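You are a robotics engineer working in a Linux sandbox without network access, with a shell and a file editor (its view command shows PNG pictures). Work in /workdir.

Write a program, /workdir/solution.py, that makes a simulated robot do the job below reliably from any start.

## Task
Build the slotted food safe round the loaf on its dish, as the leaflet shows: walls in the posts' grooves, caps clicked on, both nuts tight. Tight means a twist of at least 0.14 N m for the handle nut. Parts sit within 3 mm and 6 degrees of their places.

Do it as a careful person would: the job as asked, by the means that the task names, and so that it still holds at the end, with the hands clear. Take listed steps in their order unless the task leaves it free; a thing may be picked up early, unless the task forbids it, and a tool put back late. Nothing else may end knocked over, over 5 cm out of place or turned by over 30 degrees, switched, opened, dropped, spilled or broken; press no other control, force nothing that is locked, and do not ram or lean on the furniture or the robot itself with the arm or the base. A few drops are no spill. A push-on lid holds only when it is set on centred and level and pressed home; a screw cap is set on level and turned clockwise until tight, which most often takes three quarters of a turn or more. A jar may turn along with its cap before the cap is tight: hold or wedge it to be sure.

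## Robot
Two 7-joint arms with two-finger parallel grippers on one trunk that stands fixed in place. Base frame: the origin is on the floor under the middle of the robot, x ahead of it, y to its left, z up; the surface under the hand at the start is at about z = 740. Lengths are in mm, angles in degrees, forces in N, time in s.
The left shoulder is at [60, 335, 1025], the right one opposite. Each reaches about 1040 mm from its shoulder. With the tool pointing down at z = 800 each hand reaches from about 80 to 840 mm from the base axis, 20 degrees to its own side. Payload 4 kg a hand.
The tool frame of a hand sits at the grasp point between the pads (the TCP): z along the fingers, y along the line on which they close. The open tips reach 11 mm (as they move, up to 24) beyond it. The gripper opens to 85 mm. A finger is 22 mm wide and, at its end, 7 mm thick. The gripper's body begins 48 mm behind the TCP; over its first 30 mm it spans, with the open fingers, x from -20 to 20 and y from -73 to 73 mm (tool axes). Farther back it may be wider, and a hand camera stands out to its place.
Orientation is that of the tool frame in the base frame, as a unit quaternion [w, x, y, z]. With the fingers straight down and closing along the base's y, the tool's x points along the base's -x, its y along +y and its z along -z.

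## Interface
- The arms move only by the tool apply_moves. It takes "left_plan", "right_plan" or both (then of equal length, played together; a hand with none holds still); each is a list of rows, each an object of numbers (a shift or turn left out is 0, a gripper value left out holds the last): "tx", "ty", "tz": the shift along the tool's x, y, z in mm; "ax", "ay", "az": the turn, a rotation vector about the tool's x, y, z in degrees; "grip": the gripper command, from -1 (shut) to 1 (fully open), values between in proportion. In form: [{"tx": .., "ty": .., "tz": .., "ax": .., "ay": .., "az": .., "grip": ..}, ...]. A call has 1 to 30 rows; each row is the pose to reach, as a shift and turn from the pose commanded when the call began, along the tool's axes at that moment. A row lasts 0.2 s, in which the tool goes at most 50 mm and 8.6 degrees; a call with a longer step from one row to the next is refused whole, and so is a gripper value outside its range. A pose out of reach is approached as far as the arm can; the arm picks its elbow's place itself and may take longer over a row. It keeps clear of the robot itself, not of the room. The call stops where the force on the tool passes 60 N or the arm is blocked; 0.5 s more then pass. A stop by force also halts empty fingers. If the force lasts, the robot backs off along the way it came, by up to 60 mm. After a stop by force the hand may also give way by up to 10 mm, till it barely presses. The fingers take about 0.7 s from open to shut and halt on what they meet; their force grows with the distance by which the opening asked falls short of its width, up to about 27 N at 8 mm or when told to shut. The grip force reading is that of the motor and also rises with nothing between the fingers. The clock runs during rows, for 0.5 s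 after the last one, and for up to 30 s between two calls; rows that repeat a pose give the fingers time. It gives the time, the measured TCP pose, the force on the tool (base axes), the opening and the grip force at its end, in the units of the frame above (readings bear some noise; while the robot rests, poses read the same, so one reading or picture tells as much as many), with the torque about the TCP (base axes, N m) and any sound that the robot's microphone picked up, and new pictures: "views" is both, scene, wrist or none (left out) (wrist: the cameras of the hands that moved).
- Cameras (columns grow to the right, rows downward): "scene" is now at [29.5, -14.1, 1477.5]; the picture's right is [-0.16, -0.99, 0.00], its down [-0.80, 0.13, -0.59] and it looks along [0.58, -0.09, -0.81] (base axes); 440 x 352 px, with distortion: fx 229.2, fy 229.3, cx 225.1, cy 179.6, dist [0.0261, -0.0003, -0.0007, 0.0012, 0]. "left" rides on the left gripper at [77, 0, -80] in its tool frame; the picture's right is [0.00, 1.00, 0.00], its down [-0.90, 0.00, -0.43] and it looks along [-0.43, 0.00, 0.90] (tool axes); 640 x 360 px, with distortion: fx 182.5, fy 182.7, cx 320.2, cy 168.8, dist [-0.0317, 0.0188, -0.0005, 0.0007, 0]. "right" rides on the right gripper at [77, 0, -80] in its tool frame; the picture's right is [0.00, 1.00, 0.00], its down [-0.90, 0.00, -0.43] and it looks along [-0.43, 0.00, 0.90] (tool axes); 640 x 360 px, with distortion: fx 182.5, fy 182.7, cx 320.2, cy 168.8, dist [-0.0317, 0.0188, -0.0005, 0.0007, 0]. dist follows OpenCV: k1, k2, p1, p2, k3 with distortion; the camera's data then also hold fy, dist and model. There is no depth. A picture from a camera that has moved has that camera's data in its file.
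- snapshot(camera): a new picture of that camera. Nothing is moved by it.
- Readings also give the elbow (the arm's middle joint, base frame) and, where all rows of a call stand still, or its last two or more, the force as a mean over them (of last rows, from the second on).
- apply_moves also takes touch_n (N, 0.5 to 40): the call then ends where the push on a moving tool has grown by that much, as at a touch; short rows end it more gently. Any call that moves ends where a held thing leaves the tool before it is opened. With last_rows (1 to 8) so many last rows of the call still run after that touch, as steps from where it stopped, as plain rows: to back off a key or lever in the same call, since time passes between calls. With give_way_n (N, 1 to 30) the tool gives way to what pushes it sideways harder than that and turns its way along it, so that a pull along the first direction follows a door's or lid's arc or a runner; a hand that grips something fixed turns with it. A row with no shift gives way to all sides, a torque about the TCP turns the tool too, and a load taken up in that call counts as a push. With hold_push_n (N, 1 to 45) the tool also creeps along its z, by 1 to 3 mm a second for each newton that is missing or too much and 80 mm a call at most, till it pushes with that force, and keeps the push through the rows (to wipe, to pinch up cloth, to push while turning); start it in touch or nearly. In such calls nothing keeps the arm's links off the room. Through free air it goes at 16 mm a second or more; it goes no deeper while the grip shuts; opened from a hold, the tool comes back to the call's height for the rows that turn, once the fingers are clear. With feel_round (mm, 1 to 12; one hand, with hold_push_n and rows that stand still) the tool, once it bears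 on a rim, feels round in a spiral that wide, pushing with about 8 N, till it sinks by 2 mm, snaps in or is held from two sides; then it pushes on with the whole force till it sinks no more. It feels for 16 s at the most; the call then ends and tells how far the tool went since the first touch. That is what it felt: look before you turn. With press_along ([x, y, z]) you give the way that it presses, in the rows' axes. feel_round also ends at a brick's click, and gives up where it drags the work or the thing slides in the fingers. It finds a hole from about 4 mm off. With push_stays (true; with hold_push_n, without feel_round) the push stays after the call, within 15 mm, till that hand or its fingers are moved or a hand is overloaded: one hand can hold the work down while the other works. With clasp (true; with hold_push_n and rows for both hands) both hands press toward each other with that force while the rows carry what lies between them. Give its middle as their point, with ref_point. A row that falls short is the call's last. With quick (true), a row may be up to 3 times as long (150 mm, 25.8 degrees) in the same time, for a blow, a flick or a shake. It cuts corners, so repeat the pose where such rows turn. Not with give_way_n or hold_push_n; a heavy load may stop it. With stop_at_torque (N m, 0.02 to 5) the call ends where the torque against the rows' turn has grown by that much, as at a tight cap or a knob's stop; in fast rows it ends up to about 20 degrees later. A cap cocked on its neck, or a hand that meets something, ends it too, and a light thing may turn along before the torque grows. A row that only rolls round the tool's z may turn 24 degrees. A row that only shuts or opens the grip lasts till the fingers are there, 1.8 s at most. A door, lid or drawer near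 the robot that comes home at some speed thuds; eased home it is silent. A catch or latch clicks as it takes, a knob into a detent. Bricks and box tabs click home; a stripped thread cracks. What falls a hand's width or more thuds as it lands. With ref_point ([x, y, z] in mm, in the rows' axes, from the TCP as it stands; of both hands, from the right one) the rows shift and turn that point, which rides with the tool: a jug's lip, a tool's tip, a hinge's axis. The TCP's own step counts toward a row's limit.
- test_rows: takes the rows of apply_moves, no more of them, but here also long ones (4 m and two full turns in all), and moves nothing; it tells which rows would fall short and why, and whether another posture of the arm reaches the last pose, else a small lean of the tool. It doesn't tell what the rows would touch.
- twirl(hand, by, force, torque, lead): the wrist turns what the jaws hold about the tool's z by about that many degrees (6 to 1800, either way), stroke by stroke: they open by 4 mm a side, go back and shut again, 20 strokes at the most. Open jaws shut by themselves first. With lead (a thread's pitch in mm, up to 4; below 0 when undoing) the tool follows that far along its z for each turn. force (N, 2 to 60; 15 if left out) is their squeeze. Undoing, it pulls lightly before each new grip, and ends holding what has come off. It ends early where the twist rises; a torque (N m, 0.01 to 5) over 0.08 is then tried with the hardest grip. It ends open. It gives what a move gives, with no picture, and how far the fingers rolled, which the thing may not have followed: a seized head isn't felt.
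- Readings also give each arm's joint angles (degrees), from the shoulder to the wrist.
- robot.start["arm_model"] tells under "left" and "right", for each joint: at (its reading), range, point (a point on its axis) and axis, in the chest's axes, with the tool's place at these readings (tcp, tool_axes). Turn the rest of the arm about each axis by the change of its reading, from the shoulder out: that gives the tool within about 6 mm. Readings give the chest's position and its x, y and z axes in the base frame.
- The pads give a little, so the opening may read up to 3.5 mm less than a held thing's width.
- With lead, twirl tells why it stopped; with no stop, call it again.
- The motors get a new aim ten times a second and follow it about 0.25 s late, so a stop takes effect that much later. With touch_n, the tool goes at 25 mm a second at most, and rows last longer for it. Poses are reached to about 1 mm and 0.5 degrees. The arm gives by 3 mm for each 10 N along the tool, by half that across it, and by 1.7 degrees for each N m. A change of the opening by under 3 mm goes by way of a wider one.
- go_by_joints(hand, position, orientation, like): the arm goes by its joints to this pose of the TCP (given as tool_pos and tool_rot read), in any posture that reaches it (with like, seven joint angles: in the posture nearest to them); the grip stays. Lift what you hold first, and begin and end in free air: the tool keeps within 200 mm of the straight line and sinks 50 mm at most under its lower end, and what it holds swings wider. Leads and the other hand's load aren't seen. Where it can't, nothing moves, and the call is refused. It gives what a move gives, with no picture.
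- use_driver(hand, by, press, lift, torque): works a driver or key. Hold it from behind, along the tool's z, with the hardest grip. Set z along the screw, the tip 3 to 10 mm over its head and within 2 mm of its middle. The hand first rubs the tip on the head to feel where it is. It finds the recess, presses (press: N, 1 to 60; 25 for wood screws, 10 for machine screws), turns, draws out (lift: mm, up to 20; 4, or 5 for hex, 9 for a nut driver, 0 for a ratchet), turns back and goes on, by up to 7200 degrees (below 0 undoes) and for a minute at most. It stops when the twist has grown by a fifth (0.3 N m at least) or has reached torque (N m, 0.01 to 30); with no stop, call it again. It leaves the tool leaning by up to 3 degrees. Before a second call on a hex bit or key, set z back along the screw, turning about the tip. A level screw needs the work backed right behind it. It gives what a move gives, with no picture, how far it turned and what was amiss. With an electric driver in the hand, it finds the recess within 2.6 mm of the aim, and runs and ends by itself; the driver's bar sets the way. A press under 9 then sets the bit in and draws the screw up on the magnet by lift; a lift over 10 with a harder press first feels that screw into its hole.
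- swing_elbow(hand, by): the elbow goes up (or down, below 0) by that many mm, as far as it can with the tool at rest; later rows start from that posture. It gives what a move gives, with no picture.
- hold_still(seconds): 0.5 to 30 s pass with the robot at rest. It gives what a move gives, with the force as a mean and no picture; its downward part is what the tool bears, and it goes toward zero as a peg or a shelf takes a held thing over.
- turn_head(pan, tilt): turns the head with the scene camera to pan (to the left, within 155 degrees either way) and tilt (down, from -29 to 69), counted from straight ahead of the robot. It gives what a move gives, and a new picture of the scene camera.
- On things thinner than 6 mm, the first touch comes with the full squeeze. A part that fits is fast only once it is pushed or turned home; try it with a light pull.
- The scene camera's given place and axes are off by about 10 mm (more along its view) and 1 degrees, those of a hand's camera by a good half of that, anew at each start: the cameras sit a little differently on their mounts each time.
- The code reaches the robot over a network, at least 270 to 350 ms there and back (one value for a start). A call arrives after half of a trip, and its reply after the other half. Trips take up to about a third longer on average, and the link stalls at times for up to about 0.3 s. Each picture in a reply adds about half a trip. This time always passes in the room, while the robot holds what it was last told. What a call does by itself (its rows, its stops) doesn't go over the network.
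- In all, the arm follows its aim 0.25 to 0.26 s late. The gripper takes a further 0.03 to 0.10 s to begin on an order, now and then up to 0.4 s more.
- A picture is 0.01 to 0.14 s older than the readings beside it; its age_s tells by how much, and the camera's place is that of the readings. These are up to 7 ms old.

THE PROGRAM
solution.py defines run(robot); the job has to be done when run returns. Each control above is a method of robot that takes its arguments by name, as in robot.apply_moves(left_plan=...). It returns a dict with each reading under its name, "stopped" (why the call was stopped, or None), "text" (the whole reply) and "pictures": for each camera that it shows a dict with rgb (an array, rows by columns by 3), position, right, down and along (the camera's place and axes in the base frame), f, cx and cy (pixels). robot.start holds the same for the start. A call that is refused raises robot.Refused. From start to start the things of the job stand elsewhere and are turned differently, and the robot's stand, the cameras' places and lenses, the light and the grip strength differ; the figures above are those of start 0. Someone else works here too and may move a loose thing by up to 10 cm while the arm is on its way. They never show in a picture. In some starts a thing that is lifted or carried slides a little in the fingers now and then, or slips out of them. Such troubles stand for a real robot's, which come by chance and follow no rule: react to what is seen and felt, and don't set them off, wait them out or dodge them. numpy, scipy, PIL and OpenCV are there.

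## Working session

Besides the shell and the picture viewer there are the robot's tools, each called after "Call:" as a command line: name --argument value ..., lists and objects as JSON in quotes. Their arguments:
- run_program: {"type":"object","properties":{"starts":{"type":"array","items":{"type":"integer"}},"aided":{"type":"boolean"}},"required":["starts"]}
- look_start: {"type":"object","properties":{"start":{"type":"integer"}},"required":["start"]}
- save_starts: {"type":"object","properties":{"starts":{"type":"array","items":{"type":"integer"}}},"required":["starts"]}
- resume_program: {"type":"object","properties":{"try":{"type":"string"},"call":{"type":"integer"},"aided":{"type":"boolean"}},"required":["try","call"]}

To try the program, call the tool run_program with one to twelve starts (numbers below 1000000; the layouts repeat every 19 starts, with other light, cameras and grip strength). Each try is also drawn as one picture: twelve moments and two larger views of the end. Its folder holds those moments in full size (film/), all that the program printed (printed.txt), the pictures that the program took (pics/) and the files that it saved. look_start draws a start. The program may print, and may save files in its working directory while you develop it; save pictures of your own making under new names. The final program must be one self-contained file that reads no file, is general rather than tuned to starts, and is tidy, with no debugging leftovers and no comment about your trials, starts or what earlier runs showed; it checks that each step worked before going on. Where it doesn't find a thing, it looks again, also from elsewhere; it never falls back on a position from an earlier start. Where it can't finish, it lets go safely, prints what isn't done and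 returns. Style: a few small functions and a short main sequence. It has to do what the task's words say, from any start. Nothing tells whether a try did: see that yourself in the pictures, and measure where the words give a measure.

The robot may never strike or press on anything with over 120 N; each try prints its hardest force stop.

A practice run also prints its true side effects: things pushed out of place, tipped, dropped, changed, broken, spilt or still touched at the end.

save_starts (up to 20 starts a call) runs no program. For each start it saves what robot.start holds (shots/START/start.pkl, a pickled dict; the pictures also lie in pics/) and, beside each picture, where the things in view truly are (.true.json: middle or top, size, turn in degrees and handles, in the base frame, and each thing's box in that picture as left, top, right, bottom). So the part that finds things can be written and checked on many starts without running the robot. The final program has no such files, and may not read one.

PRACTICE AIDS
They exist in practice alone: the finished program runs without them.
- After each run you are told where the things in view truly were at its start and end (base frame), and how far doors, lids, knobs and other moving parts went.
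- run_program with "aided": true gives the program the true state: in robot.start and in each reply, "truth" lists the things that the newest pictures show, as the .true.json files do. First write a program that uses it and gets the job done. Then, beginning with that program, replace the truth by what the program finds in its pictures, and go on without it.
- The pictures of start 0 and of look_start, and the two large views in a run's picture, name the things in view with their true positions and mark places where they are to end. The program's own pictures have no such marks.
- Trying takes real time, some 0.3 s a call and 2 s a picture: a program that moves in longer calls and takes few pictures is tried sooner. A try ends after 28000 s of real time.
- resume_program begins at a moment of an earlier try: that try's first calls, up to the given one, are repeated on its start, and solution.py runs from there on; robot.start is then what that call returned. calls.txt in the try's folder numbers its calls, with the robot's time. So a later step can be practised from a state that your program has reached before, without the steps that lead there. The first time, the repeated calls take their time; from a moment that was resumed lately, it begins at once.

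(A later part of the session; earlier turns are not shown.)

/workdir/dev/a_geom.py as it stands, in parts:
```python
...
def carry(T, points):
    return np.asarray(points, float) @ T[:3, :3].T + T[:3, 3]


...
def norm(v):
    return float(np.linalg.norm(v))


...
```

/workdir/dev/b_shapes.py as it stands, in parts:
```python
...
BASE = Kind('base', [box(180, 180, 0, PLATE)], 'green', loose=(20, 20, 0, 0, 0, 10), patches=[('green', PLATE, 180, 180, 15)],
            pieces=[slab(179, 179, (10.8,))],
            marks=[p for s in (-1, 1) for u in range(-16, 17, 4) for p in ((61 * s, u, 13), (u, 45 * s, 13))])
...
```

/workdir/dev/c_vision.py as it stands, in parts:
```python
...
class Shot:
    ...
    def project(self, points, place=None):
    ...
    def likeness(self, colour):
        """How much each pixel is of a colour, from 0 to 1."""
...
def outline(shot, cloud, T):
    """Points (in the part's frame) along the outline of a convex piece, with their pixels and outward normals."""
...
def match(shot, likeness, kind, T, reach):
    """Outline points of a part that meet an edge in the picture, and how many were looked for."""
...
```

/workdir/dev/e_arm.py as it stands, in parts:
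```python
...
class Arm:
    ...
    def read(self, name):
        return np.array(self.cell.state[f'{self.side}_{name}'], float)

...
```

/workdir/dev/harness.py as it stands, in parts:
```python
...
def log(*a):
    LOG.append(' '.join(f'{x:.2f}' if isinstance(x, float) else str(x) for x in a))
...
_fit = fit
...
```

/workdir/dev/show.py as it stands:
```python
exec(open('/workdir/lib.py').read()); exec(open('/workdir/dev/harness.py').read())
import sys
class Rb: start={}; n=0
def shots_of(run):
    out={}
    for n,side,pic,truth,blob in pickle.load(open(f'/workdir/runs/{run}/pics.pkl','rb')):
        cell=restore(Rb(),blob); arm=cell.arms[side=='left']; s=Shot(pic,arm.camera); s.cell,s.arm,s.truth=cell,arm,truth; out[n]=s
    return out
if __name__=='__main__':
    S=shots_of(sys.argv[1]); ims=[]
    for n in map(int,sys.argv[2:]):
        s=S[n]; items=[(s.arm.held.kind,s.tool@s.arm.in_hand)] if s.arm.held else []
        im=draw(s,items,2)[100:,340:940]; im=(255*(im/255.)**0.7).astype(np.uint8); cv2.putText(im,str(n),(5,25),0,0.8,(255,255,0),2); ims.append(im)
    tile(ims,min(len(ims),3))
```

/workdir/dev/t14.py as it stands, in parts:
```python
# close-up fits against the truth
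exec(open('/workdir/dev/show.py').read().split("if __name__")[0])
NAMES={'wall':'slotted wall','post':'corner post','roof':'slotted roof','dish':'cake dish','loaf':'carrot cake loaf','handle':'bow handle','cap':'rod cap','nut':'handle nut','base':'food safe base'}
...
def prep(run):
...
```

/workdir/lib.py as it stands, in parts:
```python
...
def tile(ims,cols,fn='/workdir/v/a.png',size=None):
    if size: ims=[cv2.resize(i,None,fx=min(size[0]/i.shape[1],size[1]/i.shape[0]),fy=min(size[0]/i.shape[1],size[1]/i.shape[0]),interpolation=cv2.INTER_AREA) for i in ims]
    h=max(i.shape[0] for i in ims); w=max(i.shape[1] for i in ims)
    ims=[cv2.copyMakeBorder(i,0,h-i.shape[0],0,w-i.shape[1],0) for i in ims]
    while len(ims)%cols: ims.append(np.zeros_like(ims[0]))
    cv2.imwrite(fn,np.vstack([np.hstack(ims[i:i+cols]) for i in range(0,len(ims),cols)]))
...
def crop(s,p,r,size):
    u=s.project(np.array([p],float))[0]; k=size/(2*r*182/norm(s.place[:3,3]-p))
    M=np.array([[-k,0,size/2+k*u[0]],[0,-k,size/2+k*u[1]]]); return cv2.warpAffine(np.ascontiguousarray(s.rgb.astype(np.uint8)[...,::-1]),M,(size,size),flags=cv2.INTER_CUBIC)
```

Call:
run_program --starts '[2,3,4,5,6,18,9,32,12]' --aided true

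```text
start 2: the program ran to its end; ended at 58 s after 15 calls; force stops 0; side effects: none; picture: runs/015_start2/film.png
truly, at the start (base frame, mm): cake dish middle [407.0, -234.0, 758.0], turned -105.0 degrees; carrot cake loaf middle [374.0, -435.0, 770.0], turned -122.0 degrees; corner post middle [387.0, 30.0, 792.0], turned -90.0 degrees; corner post middle [387.0, -28.0, 792.0], turned -180.0 degrees; corner post middle [387.0, -86.0, 792.0], turned 90.0 degrees; corner post middle [387.0, -144.0, 792.0], turned 0.0 degrees; slotted wall middle [369.0, 270.0, 792.0], turned -90.0 degrees; slotted wall middle [414.0, 270.0, 792.0], turned -90.0 degrees; slotted wall middle [459.0, 270.0, 792.0], turned -90.0 degrees; slotted wall middle [504.0, 270.0, 792.0], turned -90.0 degrees; slotted roof middle [598.0, -415.0, 761.0], turned -161.0 degrees; bow handle middle [549.0, 166.0, 776.0], turned 174.0 degrees; rod cap middle [730.0, 280.0, 748.0], turned -87.0 degrees; rod cap middle [714.0, 355.0, 748.0], turned -95.0 degrees; rod cap middle [739.0, 199.0, 748.0], turned -65.0 degrees; rod cap middle [435.0, 27.0, 758.0], turned -179.0 degrees
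truly, at the end (base frame, mm): cake dish middle [407.0, -234.0, 758.0], turned -105.0 degrees; carrot cake loaf middle [374.0, -435.0, 770.0], turned -122.0 degrees; corner post middle [387.0, -86.0, 792.0], turned 90.0 degrees; corner post middle [387.0, -144.0, 792.0], turned 0.0 degrees; slotted wall middle [369.0, 270.0, 792.0], turned -90.0 degrees; slotted roof middle [598.0, -415.0, 761.0], turned -161.0 degrees; handle nut middle [310.0, -156.0, 746.0], turned -120.0 degrees; food safe board middle [512.0, -70.0, 760.0], turned -90.0 degrees; food safe base middle [572.0, -70.0, 805.0], turned -90.0 degrees

start 3: the program ran to its end; ended at 24 s after 8 calls; force stops 0; side effects: none; picture: runs/015_start3/film.png
truly, at the start (base frame, mm): cake dish middle [315.0, -296.0, 758.0], turned -173.0 degrees; carrot cake loaf middle [377.0, -519.0, 768.0], turned -170.0 degrees; corner post middle [337.0, 30.0, 792.0], turned -90.0 degrees; corner post middle [337.0, -28.0, 792.0], turned -180.0 degrees; corner post middle [337.0, -86.0, 792.0], turned 90.0 degrees; corner post middle [337.0, -144.0, 792.0], turned 0.0 degrees; slotted wall middle [319.0, 270.0, 792.0], turned -90.0 degrees; slotted wall middle [364.0, 270.0, 792.0], turned -90.0 degrees; slotted wall middle [409.0, 270.0, 792.0], turned -90.0 degrees; slotted wall middle [454.0, 270.0, 792.0], turned -90.0 degrees; slotted roof middle [537.0, -305.0, 761.0], turned -87.0 degrees; bow handle middle [499.0, 366.0, 773.0], turned -85.0 degrees; rod cap middle [632.0, 180.0, 758.0], turned 2.0 degrees; rod cap middle [561.0, 245.0, 758.0], turned 5.0 degrees; rod cap middle [414.0, 46.0, 758.0], turned 152.0 degrees; rod cap middle [349.0, 96.0, 758.0], turned -135.0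 degrees
truly, at the end (base frame, mm): cake dish middle [315.0, -296.0, 758.0], turned -173.0 degrees; carrot cake loaf middle [377.0, -519.0, 768.0], turned -170.0 degrees; corner post middle [337.0, 30.0, 792.0], turned -90.0 degrees; corner post middle [337.0, -28.0, 792.0], turned -180.0 degrees; corner post middle [337.0, -86.0, 792.0], turned 90.0 degrees; corner post middle [337.0, -144.0, 792.0], turned 0.0 degrees; slotted wall middle [319.0, 270.0, 792.0], turned -90.0 degrees; slotted wall middle [364.0, 270.0, 792.0], turned -90.0 degrees; slotted wall middle [409.0, 270.0, 792.0], turned -90.0 degrees; slotted wall middle [454.0, 270.0, 792.0], turned -90.0 degrees; slotted roof middle [537.0, -305.0, 761.0], turned -87.0 degrees; bow handle middle [499.0, 366.0, 773.0], turned -85.0 degrees; rod cap middle [632.0, 180.0, 758.0], turned 2.0 degrees; rod cap middle [561.0, 245.0, 758.0], turned 5.0 degrees; rod cap middle [414.0, 46.0, 758.0], turned 152.0 degrees; rod cap middle [349.0, 96.0, 758.0], turned -135.0 degrees

start 4: the program ran to its end; ended at 27 s after 8 calls; force stops 0; side effects: none; picture: runs/015_start4/film.png
truly, at the start (base frame, mm): cake dish middle [288.0, -183.0, 758.0], turned -175.0 degrees; carrot cake loaf middle [266.0, -334.0, 770.0], turned -10.0 degrees; corner post middle [287.0, 80.0, 792.0], turned -90.0 degrees; corner post middle [287.0, 22.0, 792.0], turned -180.0 degrees; corner post middle [287.0, -36.0, 792.0], turned 90.0 degrees; corner post middle [287.0, -94.0, 792.0], turned 0.0 degrees; slotted wall middle [269.0, 320.0, 792.0], turned -90.0 degrees; slotted wall middle [314.0, 320.0, 792.0], turned -90.0 degrees; slotted wall middle [359.0, 320.0, 792.0], turned -90.0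 degrees; slotted wall middle [404.0, 320.0, 792.0], turned -90.0 degrees; slotted roof middle [487.0, -255.0, 761.0], turned -87.0 degrees; bow handle middle [596.0, 452.0, 772.0], turned 28.0 degrees; rod cap middle [486.0, 162.0, 758.0], turned 115.0 degrees; rod cap middle [440.0, 304.0, 758.0], turned -49.0 degrees; rod cap middle [442.0, 151.0, 758.0], turned 20.0 degrees; rod cap middle [345.0, 13.0, 758.0], turned -127.0 degrees
truly, at the end (base frame, mm): cake dish middle [288.0, -183.0, 758.0], turned -175.0 degrees; carrot cake loaf middle [266.0, -334.0, 770.0], turned -10.0 degrees; corner post middle [287.0, 80.0, 792.0], turned -90.0 degrees; corner post middle [287.0, 22.0, 792.0], turned -180.0 degrees; corner post middle [287.0, -36.0, 792.0], turned 90.0 degrees; corner post middle [287.0, -94.0, 792.0], turned 0.0 degrees; slotted wall middle [269.0, 320.0, 792.0], turned -90.0 degrees; slotted wall middle [314.0, 320.0, 792.0], turned -90.0 degrees; slotted wall middle [359.0, 320.0, 792.0], turned -90.0 degrees; slotted wall middle [404.0, 320.0, 792.0], turned -90.0 degrees; slotted roof middle [487.0, -255.0, 761.0], turned -87.0 degrees; bow handle middle [596.0, 452.0, 772.0], turned 28.0 degrees; rod cap middle [486.0, 162.0, 758.0], turned 115.0 degrees; rod cap middle [440.0, 304.0, 758.0], turned -49.0 degrees; rod cap middle [442.0, 151.0, 758.0], turned 20.0 degrees; rod cap middle [345.0, 13.0, 758.0], turned -127.0 degrees

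start 5: the program ran to its end; ended at 26 s after 8 calls; force stops 0; side effects: none; picture: runs/015_start5/film.png
truly, at the start (base frame, mm): cake dish middle [354.0, -451.0, 758.0], turned 90.0 degrees; carrot cake loaf middle [327.0, -599.0, 770.0], turned 33.0 degrees; corner post middle [337.0, -70.0, 792.0], turned -90.0 degrees; corner post middle [337.0, -128.0, 792.0], turned -180.0 degrees; corner post middle [337.0, -186.0, 792.0], turned 90.0 degrees; corner post middle [337.0, -244.0, 792.0], turned 0.0 degrees; slotted wall middle [319.0, 170.0, 792.0], turned -90.0 degrees; slotted wall middle [364.0, 170.0, 792.0], turned -90.0 degrees; slotted wall middle [409.0, 170.0, 792.0], turned -90.0 degrees; slotted wall middle [454.0, 170.0, 792.0], turned -90.0 degrees; slotted roof middle [537.0, -405.0, 761.0], turned -87.0 degrees; bow handle middle [558.0, 171.0, 776.0], turned -99.0 degrees; rod cap middle [542.0, -12.0, 758.0], turned -62.0 degrees; rod cap middle [447.0, -19.0, 758.0], turned 104.0 degrees; rod cap middle [695.0, 169.0, 748.0], turned -107.0 degrees; rod cap middle [514.0, 254.0, 758.0], turned -1.0 degrees
truly, at the end (base frame, mm): cake dish middle [354.0, -451.0, 758.0], turned 90.0 degrees; carrot cake loaf middle [327.0, -599.0, 770.0], turned 33.0 degrees; corner post middle [337.0, -70.0, 792.0], turned -90.0 degrees; corner post middle [337.0, -128.0, 792.0], turned -180.0 degrees; corner post middle [337.0, -186.0, 792.0], turned 90.0 degrees; corner post middle [337.0, -244.0, 792.0], turned 0.0 degrees; slotted wall middle [319.0, 170.0, 792.0], turned -90.0 degrees; slotted wall middle [364.0, 170.0, 792.0], turned -90.0 degrees; slotted wall middle [409.0, 170.0, 792.0], turned -90.0 degrees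; slotted roof middle [537.0, -405.0, 761.0], turned -87.0 degrees; rod cap middle [447.0, -19.0, 758.0], turned 104.0 degrees; rod cap middle [695.0, 169.0, 748.0], turned -107.0 degrees; handle nut middle [260.0, -77.0, 750.0], turned -86.0 degrees; food safe board middle [462.0, -170.0, 760.0], turned -90.0 degrees; food safe base middle [522.0, -170.0, 805.0], turned -90.0 degrees

start 6: the program ran to its end; ended at 43 s after 15 calls; force stops 0; side effects: none; picture: runs/015_start6/film.png
truly, at the start (base frame, mm): cake dish middle [397.0, -270.0, 758.0], turned -86.0 degrees; carrot cake loaf middle [480.0, -486.0, 770.0], turned 47.0 degrees; corner post middle [387.0, 30.0, 792.0], turned -90.0 degrees; corner post middle [387.0, -28.0, 792.0], turned 180.0 degrees; corner post middle [387.0, -86.0, 792.0], turned 90.0 degrees; corner post middle [387.0, -144.0, 792.0], turned 0.0 degrees; slotted wall middle [369.0, 270.0, 792.0], turned -90.0 degrees; slotted wall middle [414.0, 270.0, 792.0], turned -90.0 degrees; slotted wall middle [459.0, 270.0, 792.0], turned -90.0 degrees; slotted wall middle [504.0, 270.0, 792.0], turned -90.0 degrees; slotted roof middle [587.0, -305.0, 761.0], turned -87.0 degrees; bow handle middle [542.0, 69.0, 776.0], turned -9.0 degrees; rod cap middle [721.0, 374.0, 748.0], turned 81.0 degrees; rod cap middle [721.0, 198.0, 748.0], turned 130.0 degrees; rod cap middle [477.0, 402.0, 748.0], turned 154.0 degrees; rod cap middle [358.0, 73.0, 758.0], turned -35.0 degrees
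truly, at the end (base frame, mm): cake dish middle [397.0, -270.0, 758.0], turned -86.0 degrees; carrot cake loaf middle [480.0, -486.0, 770.0], turned 47.0 degrees; corner post middle [387.0, 30.0, 792.0], turned -90.0 degrees; corner post middle [387.0, -28.0, 792.0], turned 180.0 degrees; corner post middle [387.0, -86.0, 792.0], turned 90.0 degrees; corner post middle [387.0, -144.0, 792.0], turned 0.0 degrees; slotted wall middle [369.0, 270.0, 792.0], turned -90.0 degrees; slotted wall middle [414.0, 270.0, 792.0], turned -90.0 degrees; slotted wall middle [459.0, 270.0, 792.0], turned -90.0 degrees; slotted wall middle [504.0, 270.0, 792.0], turned -90.0 degrees; slotted roof middle [587.0, -305.0, 761.0], turned -87.0 degrees; bow handle middle [542.0, 69.0, 776.0], turned -9.0 degrees; rod cap middle [721.0, 374.0, 748.0], turned 81.0 degrees; rod cap middle [721.0, 198.0, 748.0], turned 130.0 degrees; rod cap middle [477.0, 402.0, 748.0], turned 154.0 degrees; rod cap middle [358.0, 73.0, 758.0], turned -35.0 degrees

start 18: the program ran to its end; ended at 25 s after 8 calls; force stops 0; side effects: none; picture: runs/015_start18/film.png
truly, at the start (base frame, mm): cake dish middle [297.0, -290.0, 758.0], turned -70.0 degrees; carrot cake loaf middle [245.0, -439.0, 770.0], turned -99.0 degrees; corner post middle [287.0, -20.0, 792.0], turned -90.0 degrees; corner post middle [287.0, -78.0, 792.0], turned -180.0 degrees; corner post middle [287.0, -136.0, 792.0], turned 90.0 degrees; corner post middle [287.0, -194.0, 792.0], turned 0.0 degrees; slotted wall middle [269.0, 220.0, 792.0], turned -90.0 degrees; slotted wall middle [314.0, 220.0, 792.0], turned -90.0 degrees; slotted wall middle [359.0, 220.0, 792.0], turned -90.0 degrees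; slotted wall middle [404.0, 220.0, 792.0], turned -90.0 degrees; slotted roof middle [487.0, -355.0, 761.0], turned -87.0 degrees; bow handle middle [493.0, 150.0, 776.0], turned -65.0 degrees; rod cap middle [561.0, 49.0, 758.0], turned -80.0 degrees; rod cap middle [472.0, -4.0, 758.0], turned -42.0 degrees; rod cap middle [299.0, 70.0, 758.0], turned -136.0 degrees; rod cap middle [257.0, 97.0, 758.0], turned -103.0 degrees
truly, at the end (base frame, mm): cake dish middle [297.0, -290.0, 758.0], turned -70.0 degrees; carrot cake loaf middle [245.0, -439.0, 770.0], turned -99.0 degrees; corner post middle [287.0, -20.0, 792.0], turned -90.0 degrees; corner post middle [287.0, -78.0, 792.0], turned -180.0 degrees; corner post middle [287.0, -136.0, 792.0], turned 90.0 degrees; corner post middle [287.0, -194.0, 792.0], turned 0.0 degrees; slotted wall middle [269.0, 220.0, 792.0], turned -90.0 degrees; slotted wall middle [314.0, 220.0, 792.0], turned -90.0 degrees; slotted wall middle [359.0, 220.0, 792.0], turned -90.0 degrees; slotted roof middle [487.0, -355.0, 761.0], turned -87.0 degrees; rod cap middle [299.0, 70.0, 758.0], turned -136.0 degrees; rod cap middle [257.0, 97.0, 758.0], turned -103.0 degrees; handle nut middle [214.0, -88.0, 751.0], turned -29.0 degrees; handle nut middle [679.0, 174.0, 746.0], turned -46.0 degrees; food safe board middle [412.0, -120.0, 760.0], turned -90.0 degrees; food safe base middle [472.0, -120.0, 805.0], turned -90.0 degrees

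start 9: the program ran to its end; ended at 36 s after 8 calls; force stops 0; side effects: none; picture: runs/015_start9/film.png
truly, at the start (base frame, mm): cake dish middle [295.0, -225.0, 758.0], turned -164.0 degrees; carrot cake loaf middle [305.0, -486.0, 770.0], turned 168.0 degrees; corner post middle [287.0, 30.0, 792.0], turned -90.0 degrees; corner post middle [287.0, -28.0, 792.0], turned 180.0 degrees; corner post middle [287.0, -86.0, 792.0], turned 90.0 degrees; corner post middle [287.0, -144.0, 792.0], turned 0.0 degrees; slotted wall middle [269.0, 270.0, 792.0], turned -90.0 degrees; slotted wall middle [314.0, 270.0, 792.0], turned -90.0 degrees; slotted wall middle [359.0, 270.0, 792.0], turned -90.0 degrees; slotted wall middle [404.0, 270.0, 792.0], turned -90.0 degrees; slotted roof middle [490.0, -354.0, 761.0], turned 107.0 degrees; bow handle middle [484.0, 52.0, 776.0], turned 175.0 degrees; rod cap middle [521.0, 341.0, 758.0], turned 71.0 degrees; rod cap middle [442.0, 267.0, 758.0], turned -153.0 degrees; rod cap middle [304.0, 79.0, 758.0], turned 44.0 degrees; rod cap middle [649.0, 276.0, 748.0], turned 106.0 degrees
truly, at the end (base frame, mm): cake dish middle [295.0, -225.0, 758.0], turned -164.0 degrees; carrot cake loaf middle [305.0, -486.0, 770.0], turned 168.0 degrees; corner post middle [287.0, 30.0, 792.0], turned -90.0 degrees; corner post middle [287.0, -28.0, 792.0], turned 180.0 degrees; corner post middle [287.0, -86.0, 792.0], turned 90.0 degrees; corner post middle [287.0, -144.0, 792.0], turned 0.0 degrees; slotted wall middle [269.0, 270.0, 792.0], turned -90.0 degrees; slotted wall middle [314.0, 270.0, 792.0], turned -90.0 degrees; slotted roof middle [490.0, -354.0, 761.0], turned 107.0 degrees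; rod cap middle [304.0, 79.0, 758.0], turned 44.0 degrees; handle nut middle [209.0, -104.0, 746.0], turned 9.0 degrees; food safe board middle [412.0, -70.0, 760.0], turned -90.0 degrees; food safe base middle [472.0, -70.0, 805.0], turned -90.0 degrees

start 32: the program ran to its end; ended at 49 s after 15 calls; force stops 0; side effects: none; picture: runs/015_start32/film.png
truly, at the start (base frame, mm): cake dish middle [335.0, -258.0, 758.0], turned 65.0 degrees; carrot cake loaf middle [316.0, -447.0, 770.0], turned 85.0 degrees; corner post middle [337.0, 30.0, 792.0], turned -90.0 degrees; corner post middle [337.0, -28.0, 792.0], turned 180.0 degrees; corner post middle [337.0, -86.0, 792.0], turned 90.0 degrees; corner post middle [337.0, -144.0, 792.0], turned 0.0 degrees; slotted wall middle [319.0, 270.0, 792.0], turned -90.0 degrees; slotted wall middle [364.0, 270.0, 792.0], turned -90.0 degrees; slotted wall middle [409.0, 270.0, 792.0], turned -90.0 degrees; slotted wall middle [454.0, 270.0, 792.0], turned -90.0 degrees; slotted roof middle [532.0, -323.0, 761.0], turned -66.0 degrees; bow handle middle [511.0, 256.0, 776.0], turned 88.0 degrees; rod cap middle [624.0, 83.0, 758.0], turned -107.0 degrees; rod cap middle [396.0, 8.0, 758.0], turned 52.0 degrees; rod cap middle [662.0, 362.0, 748.0], turned 5.0 degrees; rod cap middle [552.0, 212.0, 758.0], turned -120.0 degrees
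truly, at the end (base frame, mm): cake dish middle [335.0, -258.0, 758.0], turned 65.0 degrees; carrot cake loaf middle [316.0, -447.0, 770.0], turned 85.0 degrees; corner post middle [337.0, 30.0, 792.0], turned -90.0 degrees; corner post middle [337.0, -28.0, 792.0], turned 180.0 degrees; corner post middle [337.0, -86.0, 792.0], turned 90.0 degrees; corner post middle [337.0, -144.0, 792.0], turned 0.0 degrees; slotted wall middle [319.0, 270.0, 792.0], turned -90.0 degrees; slotted wall middle [364.0, 270.0, 792.0], turned -90.0 degrees; slotted wall middle [409.0, 270.0, 792.0], turned -90.0 degrees; slotted wall middle [454.0, 270.0, 792.0], turned -90.0 degrees; slotted roof middle [532.0, -323.0, 761.0], turned -66.0 degrees; bow handle middle [511.0, 256.0, 776.0], turned 88.0 degrees; rod cap middle [396.0, 8.0, 758.0], turned 52.0 degrees; rod cap middle [662.0, 362.0, 748.0], turned 5.0 degrees; handle nut middle [580.0, 362.0, 756.0], turned -98.0 degrees; handle nut middle [422.0, 385.0, 746.0], turned 9.0 degrees

start 12: the program ran to its end; ended at 44 s after 15 calls; force stops 0; side effects: none; picture: runs/015_start12/film.png
truly, at the start (base frame, mm): cake dish middle [372.0, -286.0, 758.0], turned -13.0 degrees; carrot cake loaf middle [333.0, -428.0, 770.0], turned -85.0 degrees; corner post middle [387.0, -20.0, 792.0], turned -90.0 degrees; corner post middle [387.0, -78.0, 792.0], turned -180.0 degrees; corner post middle [387.0, -136.0, 792.0], turned 90.0 degrees; corner post middle [387.0, -194.0, 792.0], turned 0.0 degrees; slotted wall middle [369.0, 220.0, 792.0], turned -90.0 degrees; slotted wall middle [414.0, 220.0, 792.0], turned -90.0 degrees; slotted wall middle [459.0, 220.0, 792.0], turned -90.0 degrees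; slotted wall middle [504.0, 220.0, 792.0], turned -90.0 degrees; slotted roof middle [580.0, -396.0, 761.0], turned 2.0 degrees; bow handle middle [609.0, 309.0, 776.0], turned 16.0 degrees; rod cap middle [542.0, 105.0, 758.0], turned -133.0 degrees; rod cap middle [622.0, 43.0, 758.0], turned -90.0 degrees; rod cap middle [388.0, 64.0, 758.0], turned 77.0 degrees; rod cap middle [592.0, 243.0, 758.0], turned -62.0 degrees
truly, at the end (base frame, mm): cake dish middle [372.0, -286.0, 758.0], turned -13.0 degrees; carrot cake loaf middle [333.0, -428.0, 770.0], turned -85.0 degrees; corner post middle [387.0, -20.0, 792.0], turned -90.0 degrees; corner post middle [387.0, -78.0, 792.0], turned -180.0 degrees; corner post middle [387.0, -136.0, 792.0], turned 90.0 degrees; corner post middle [387.0, -194.0, 792.0], turned 0.0 degrees; slotted wall middle [369.0, 220.0, 792.0], turned -90.0 degrees; slotted wall middle [414.0, 220.0, 792.0], turned -90.0 degrees; slotted wall middle [459.0, 220.0, 792.0], turned -90.0 degrees; slotted wall middle [504.0, 220.0, 792.0], turned -90.0 degrees; slotted roof middle [580.0, -396.0, 761.0], turned 2.0 degrees; bow handle middle [609.0, 309.0, 776.0], turned 16.0 degrees; rod cap middle [542.0, 105.0, 758.0], turned -133.0 degrees; rod cap middle [622.0, 43.0, 758.0], turned -90.0 degrees; rod cap middle [388.0, 64.0, 758.0], turned 77.0 degrees; rod cap middle [592.0, 243.0, 758.0], turned -62.0 degrees
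```

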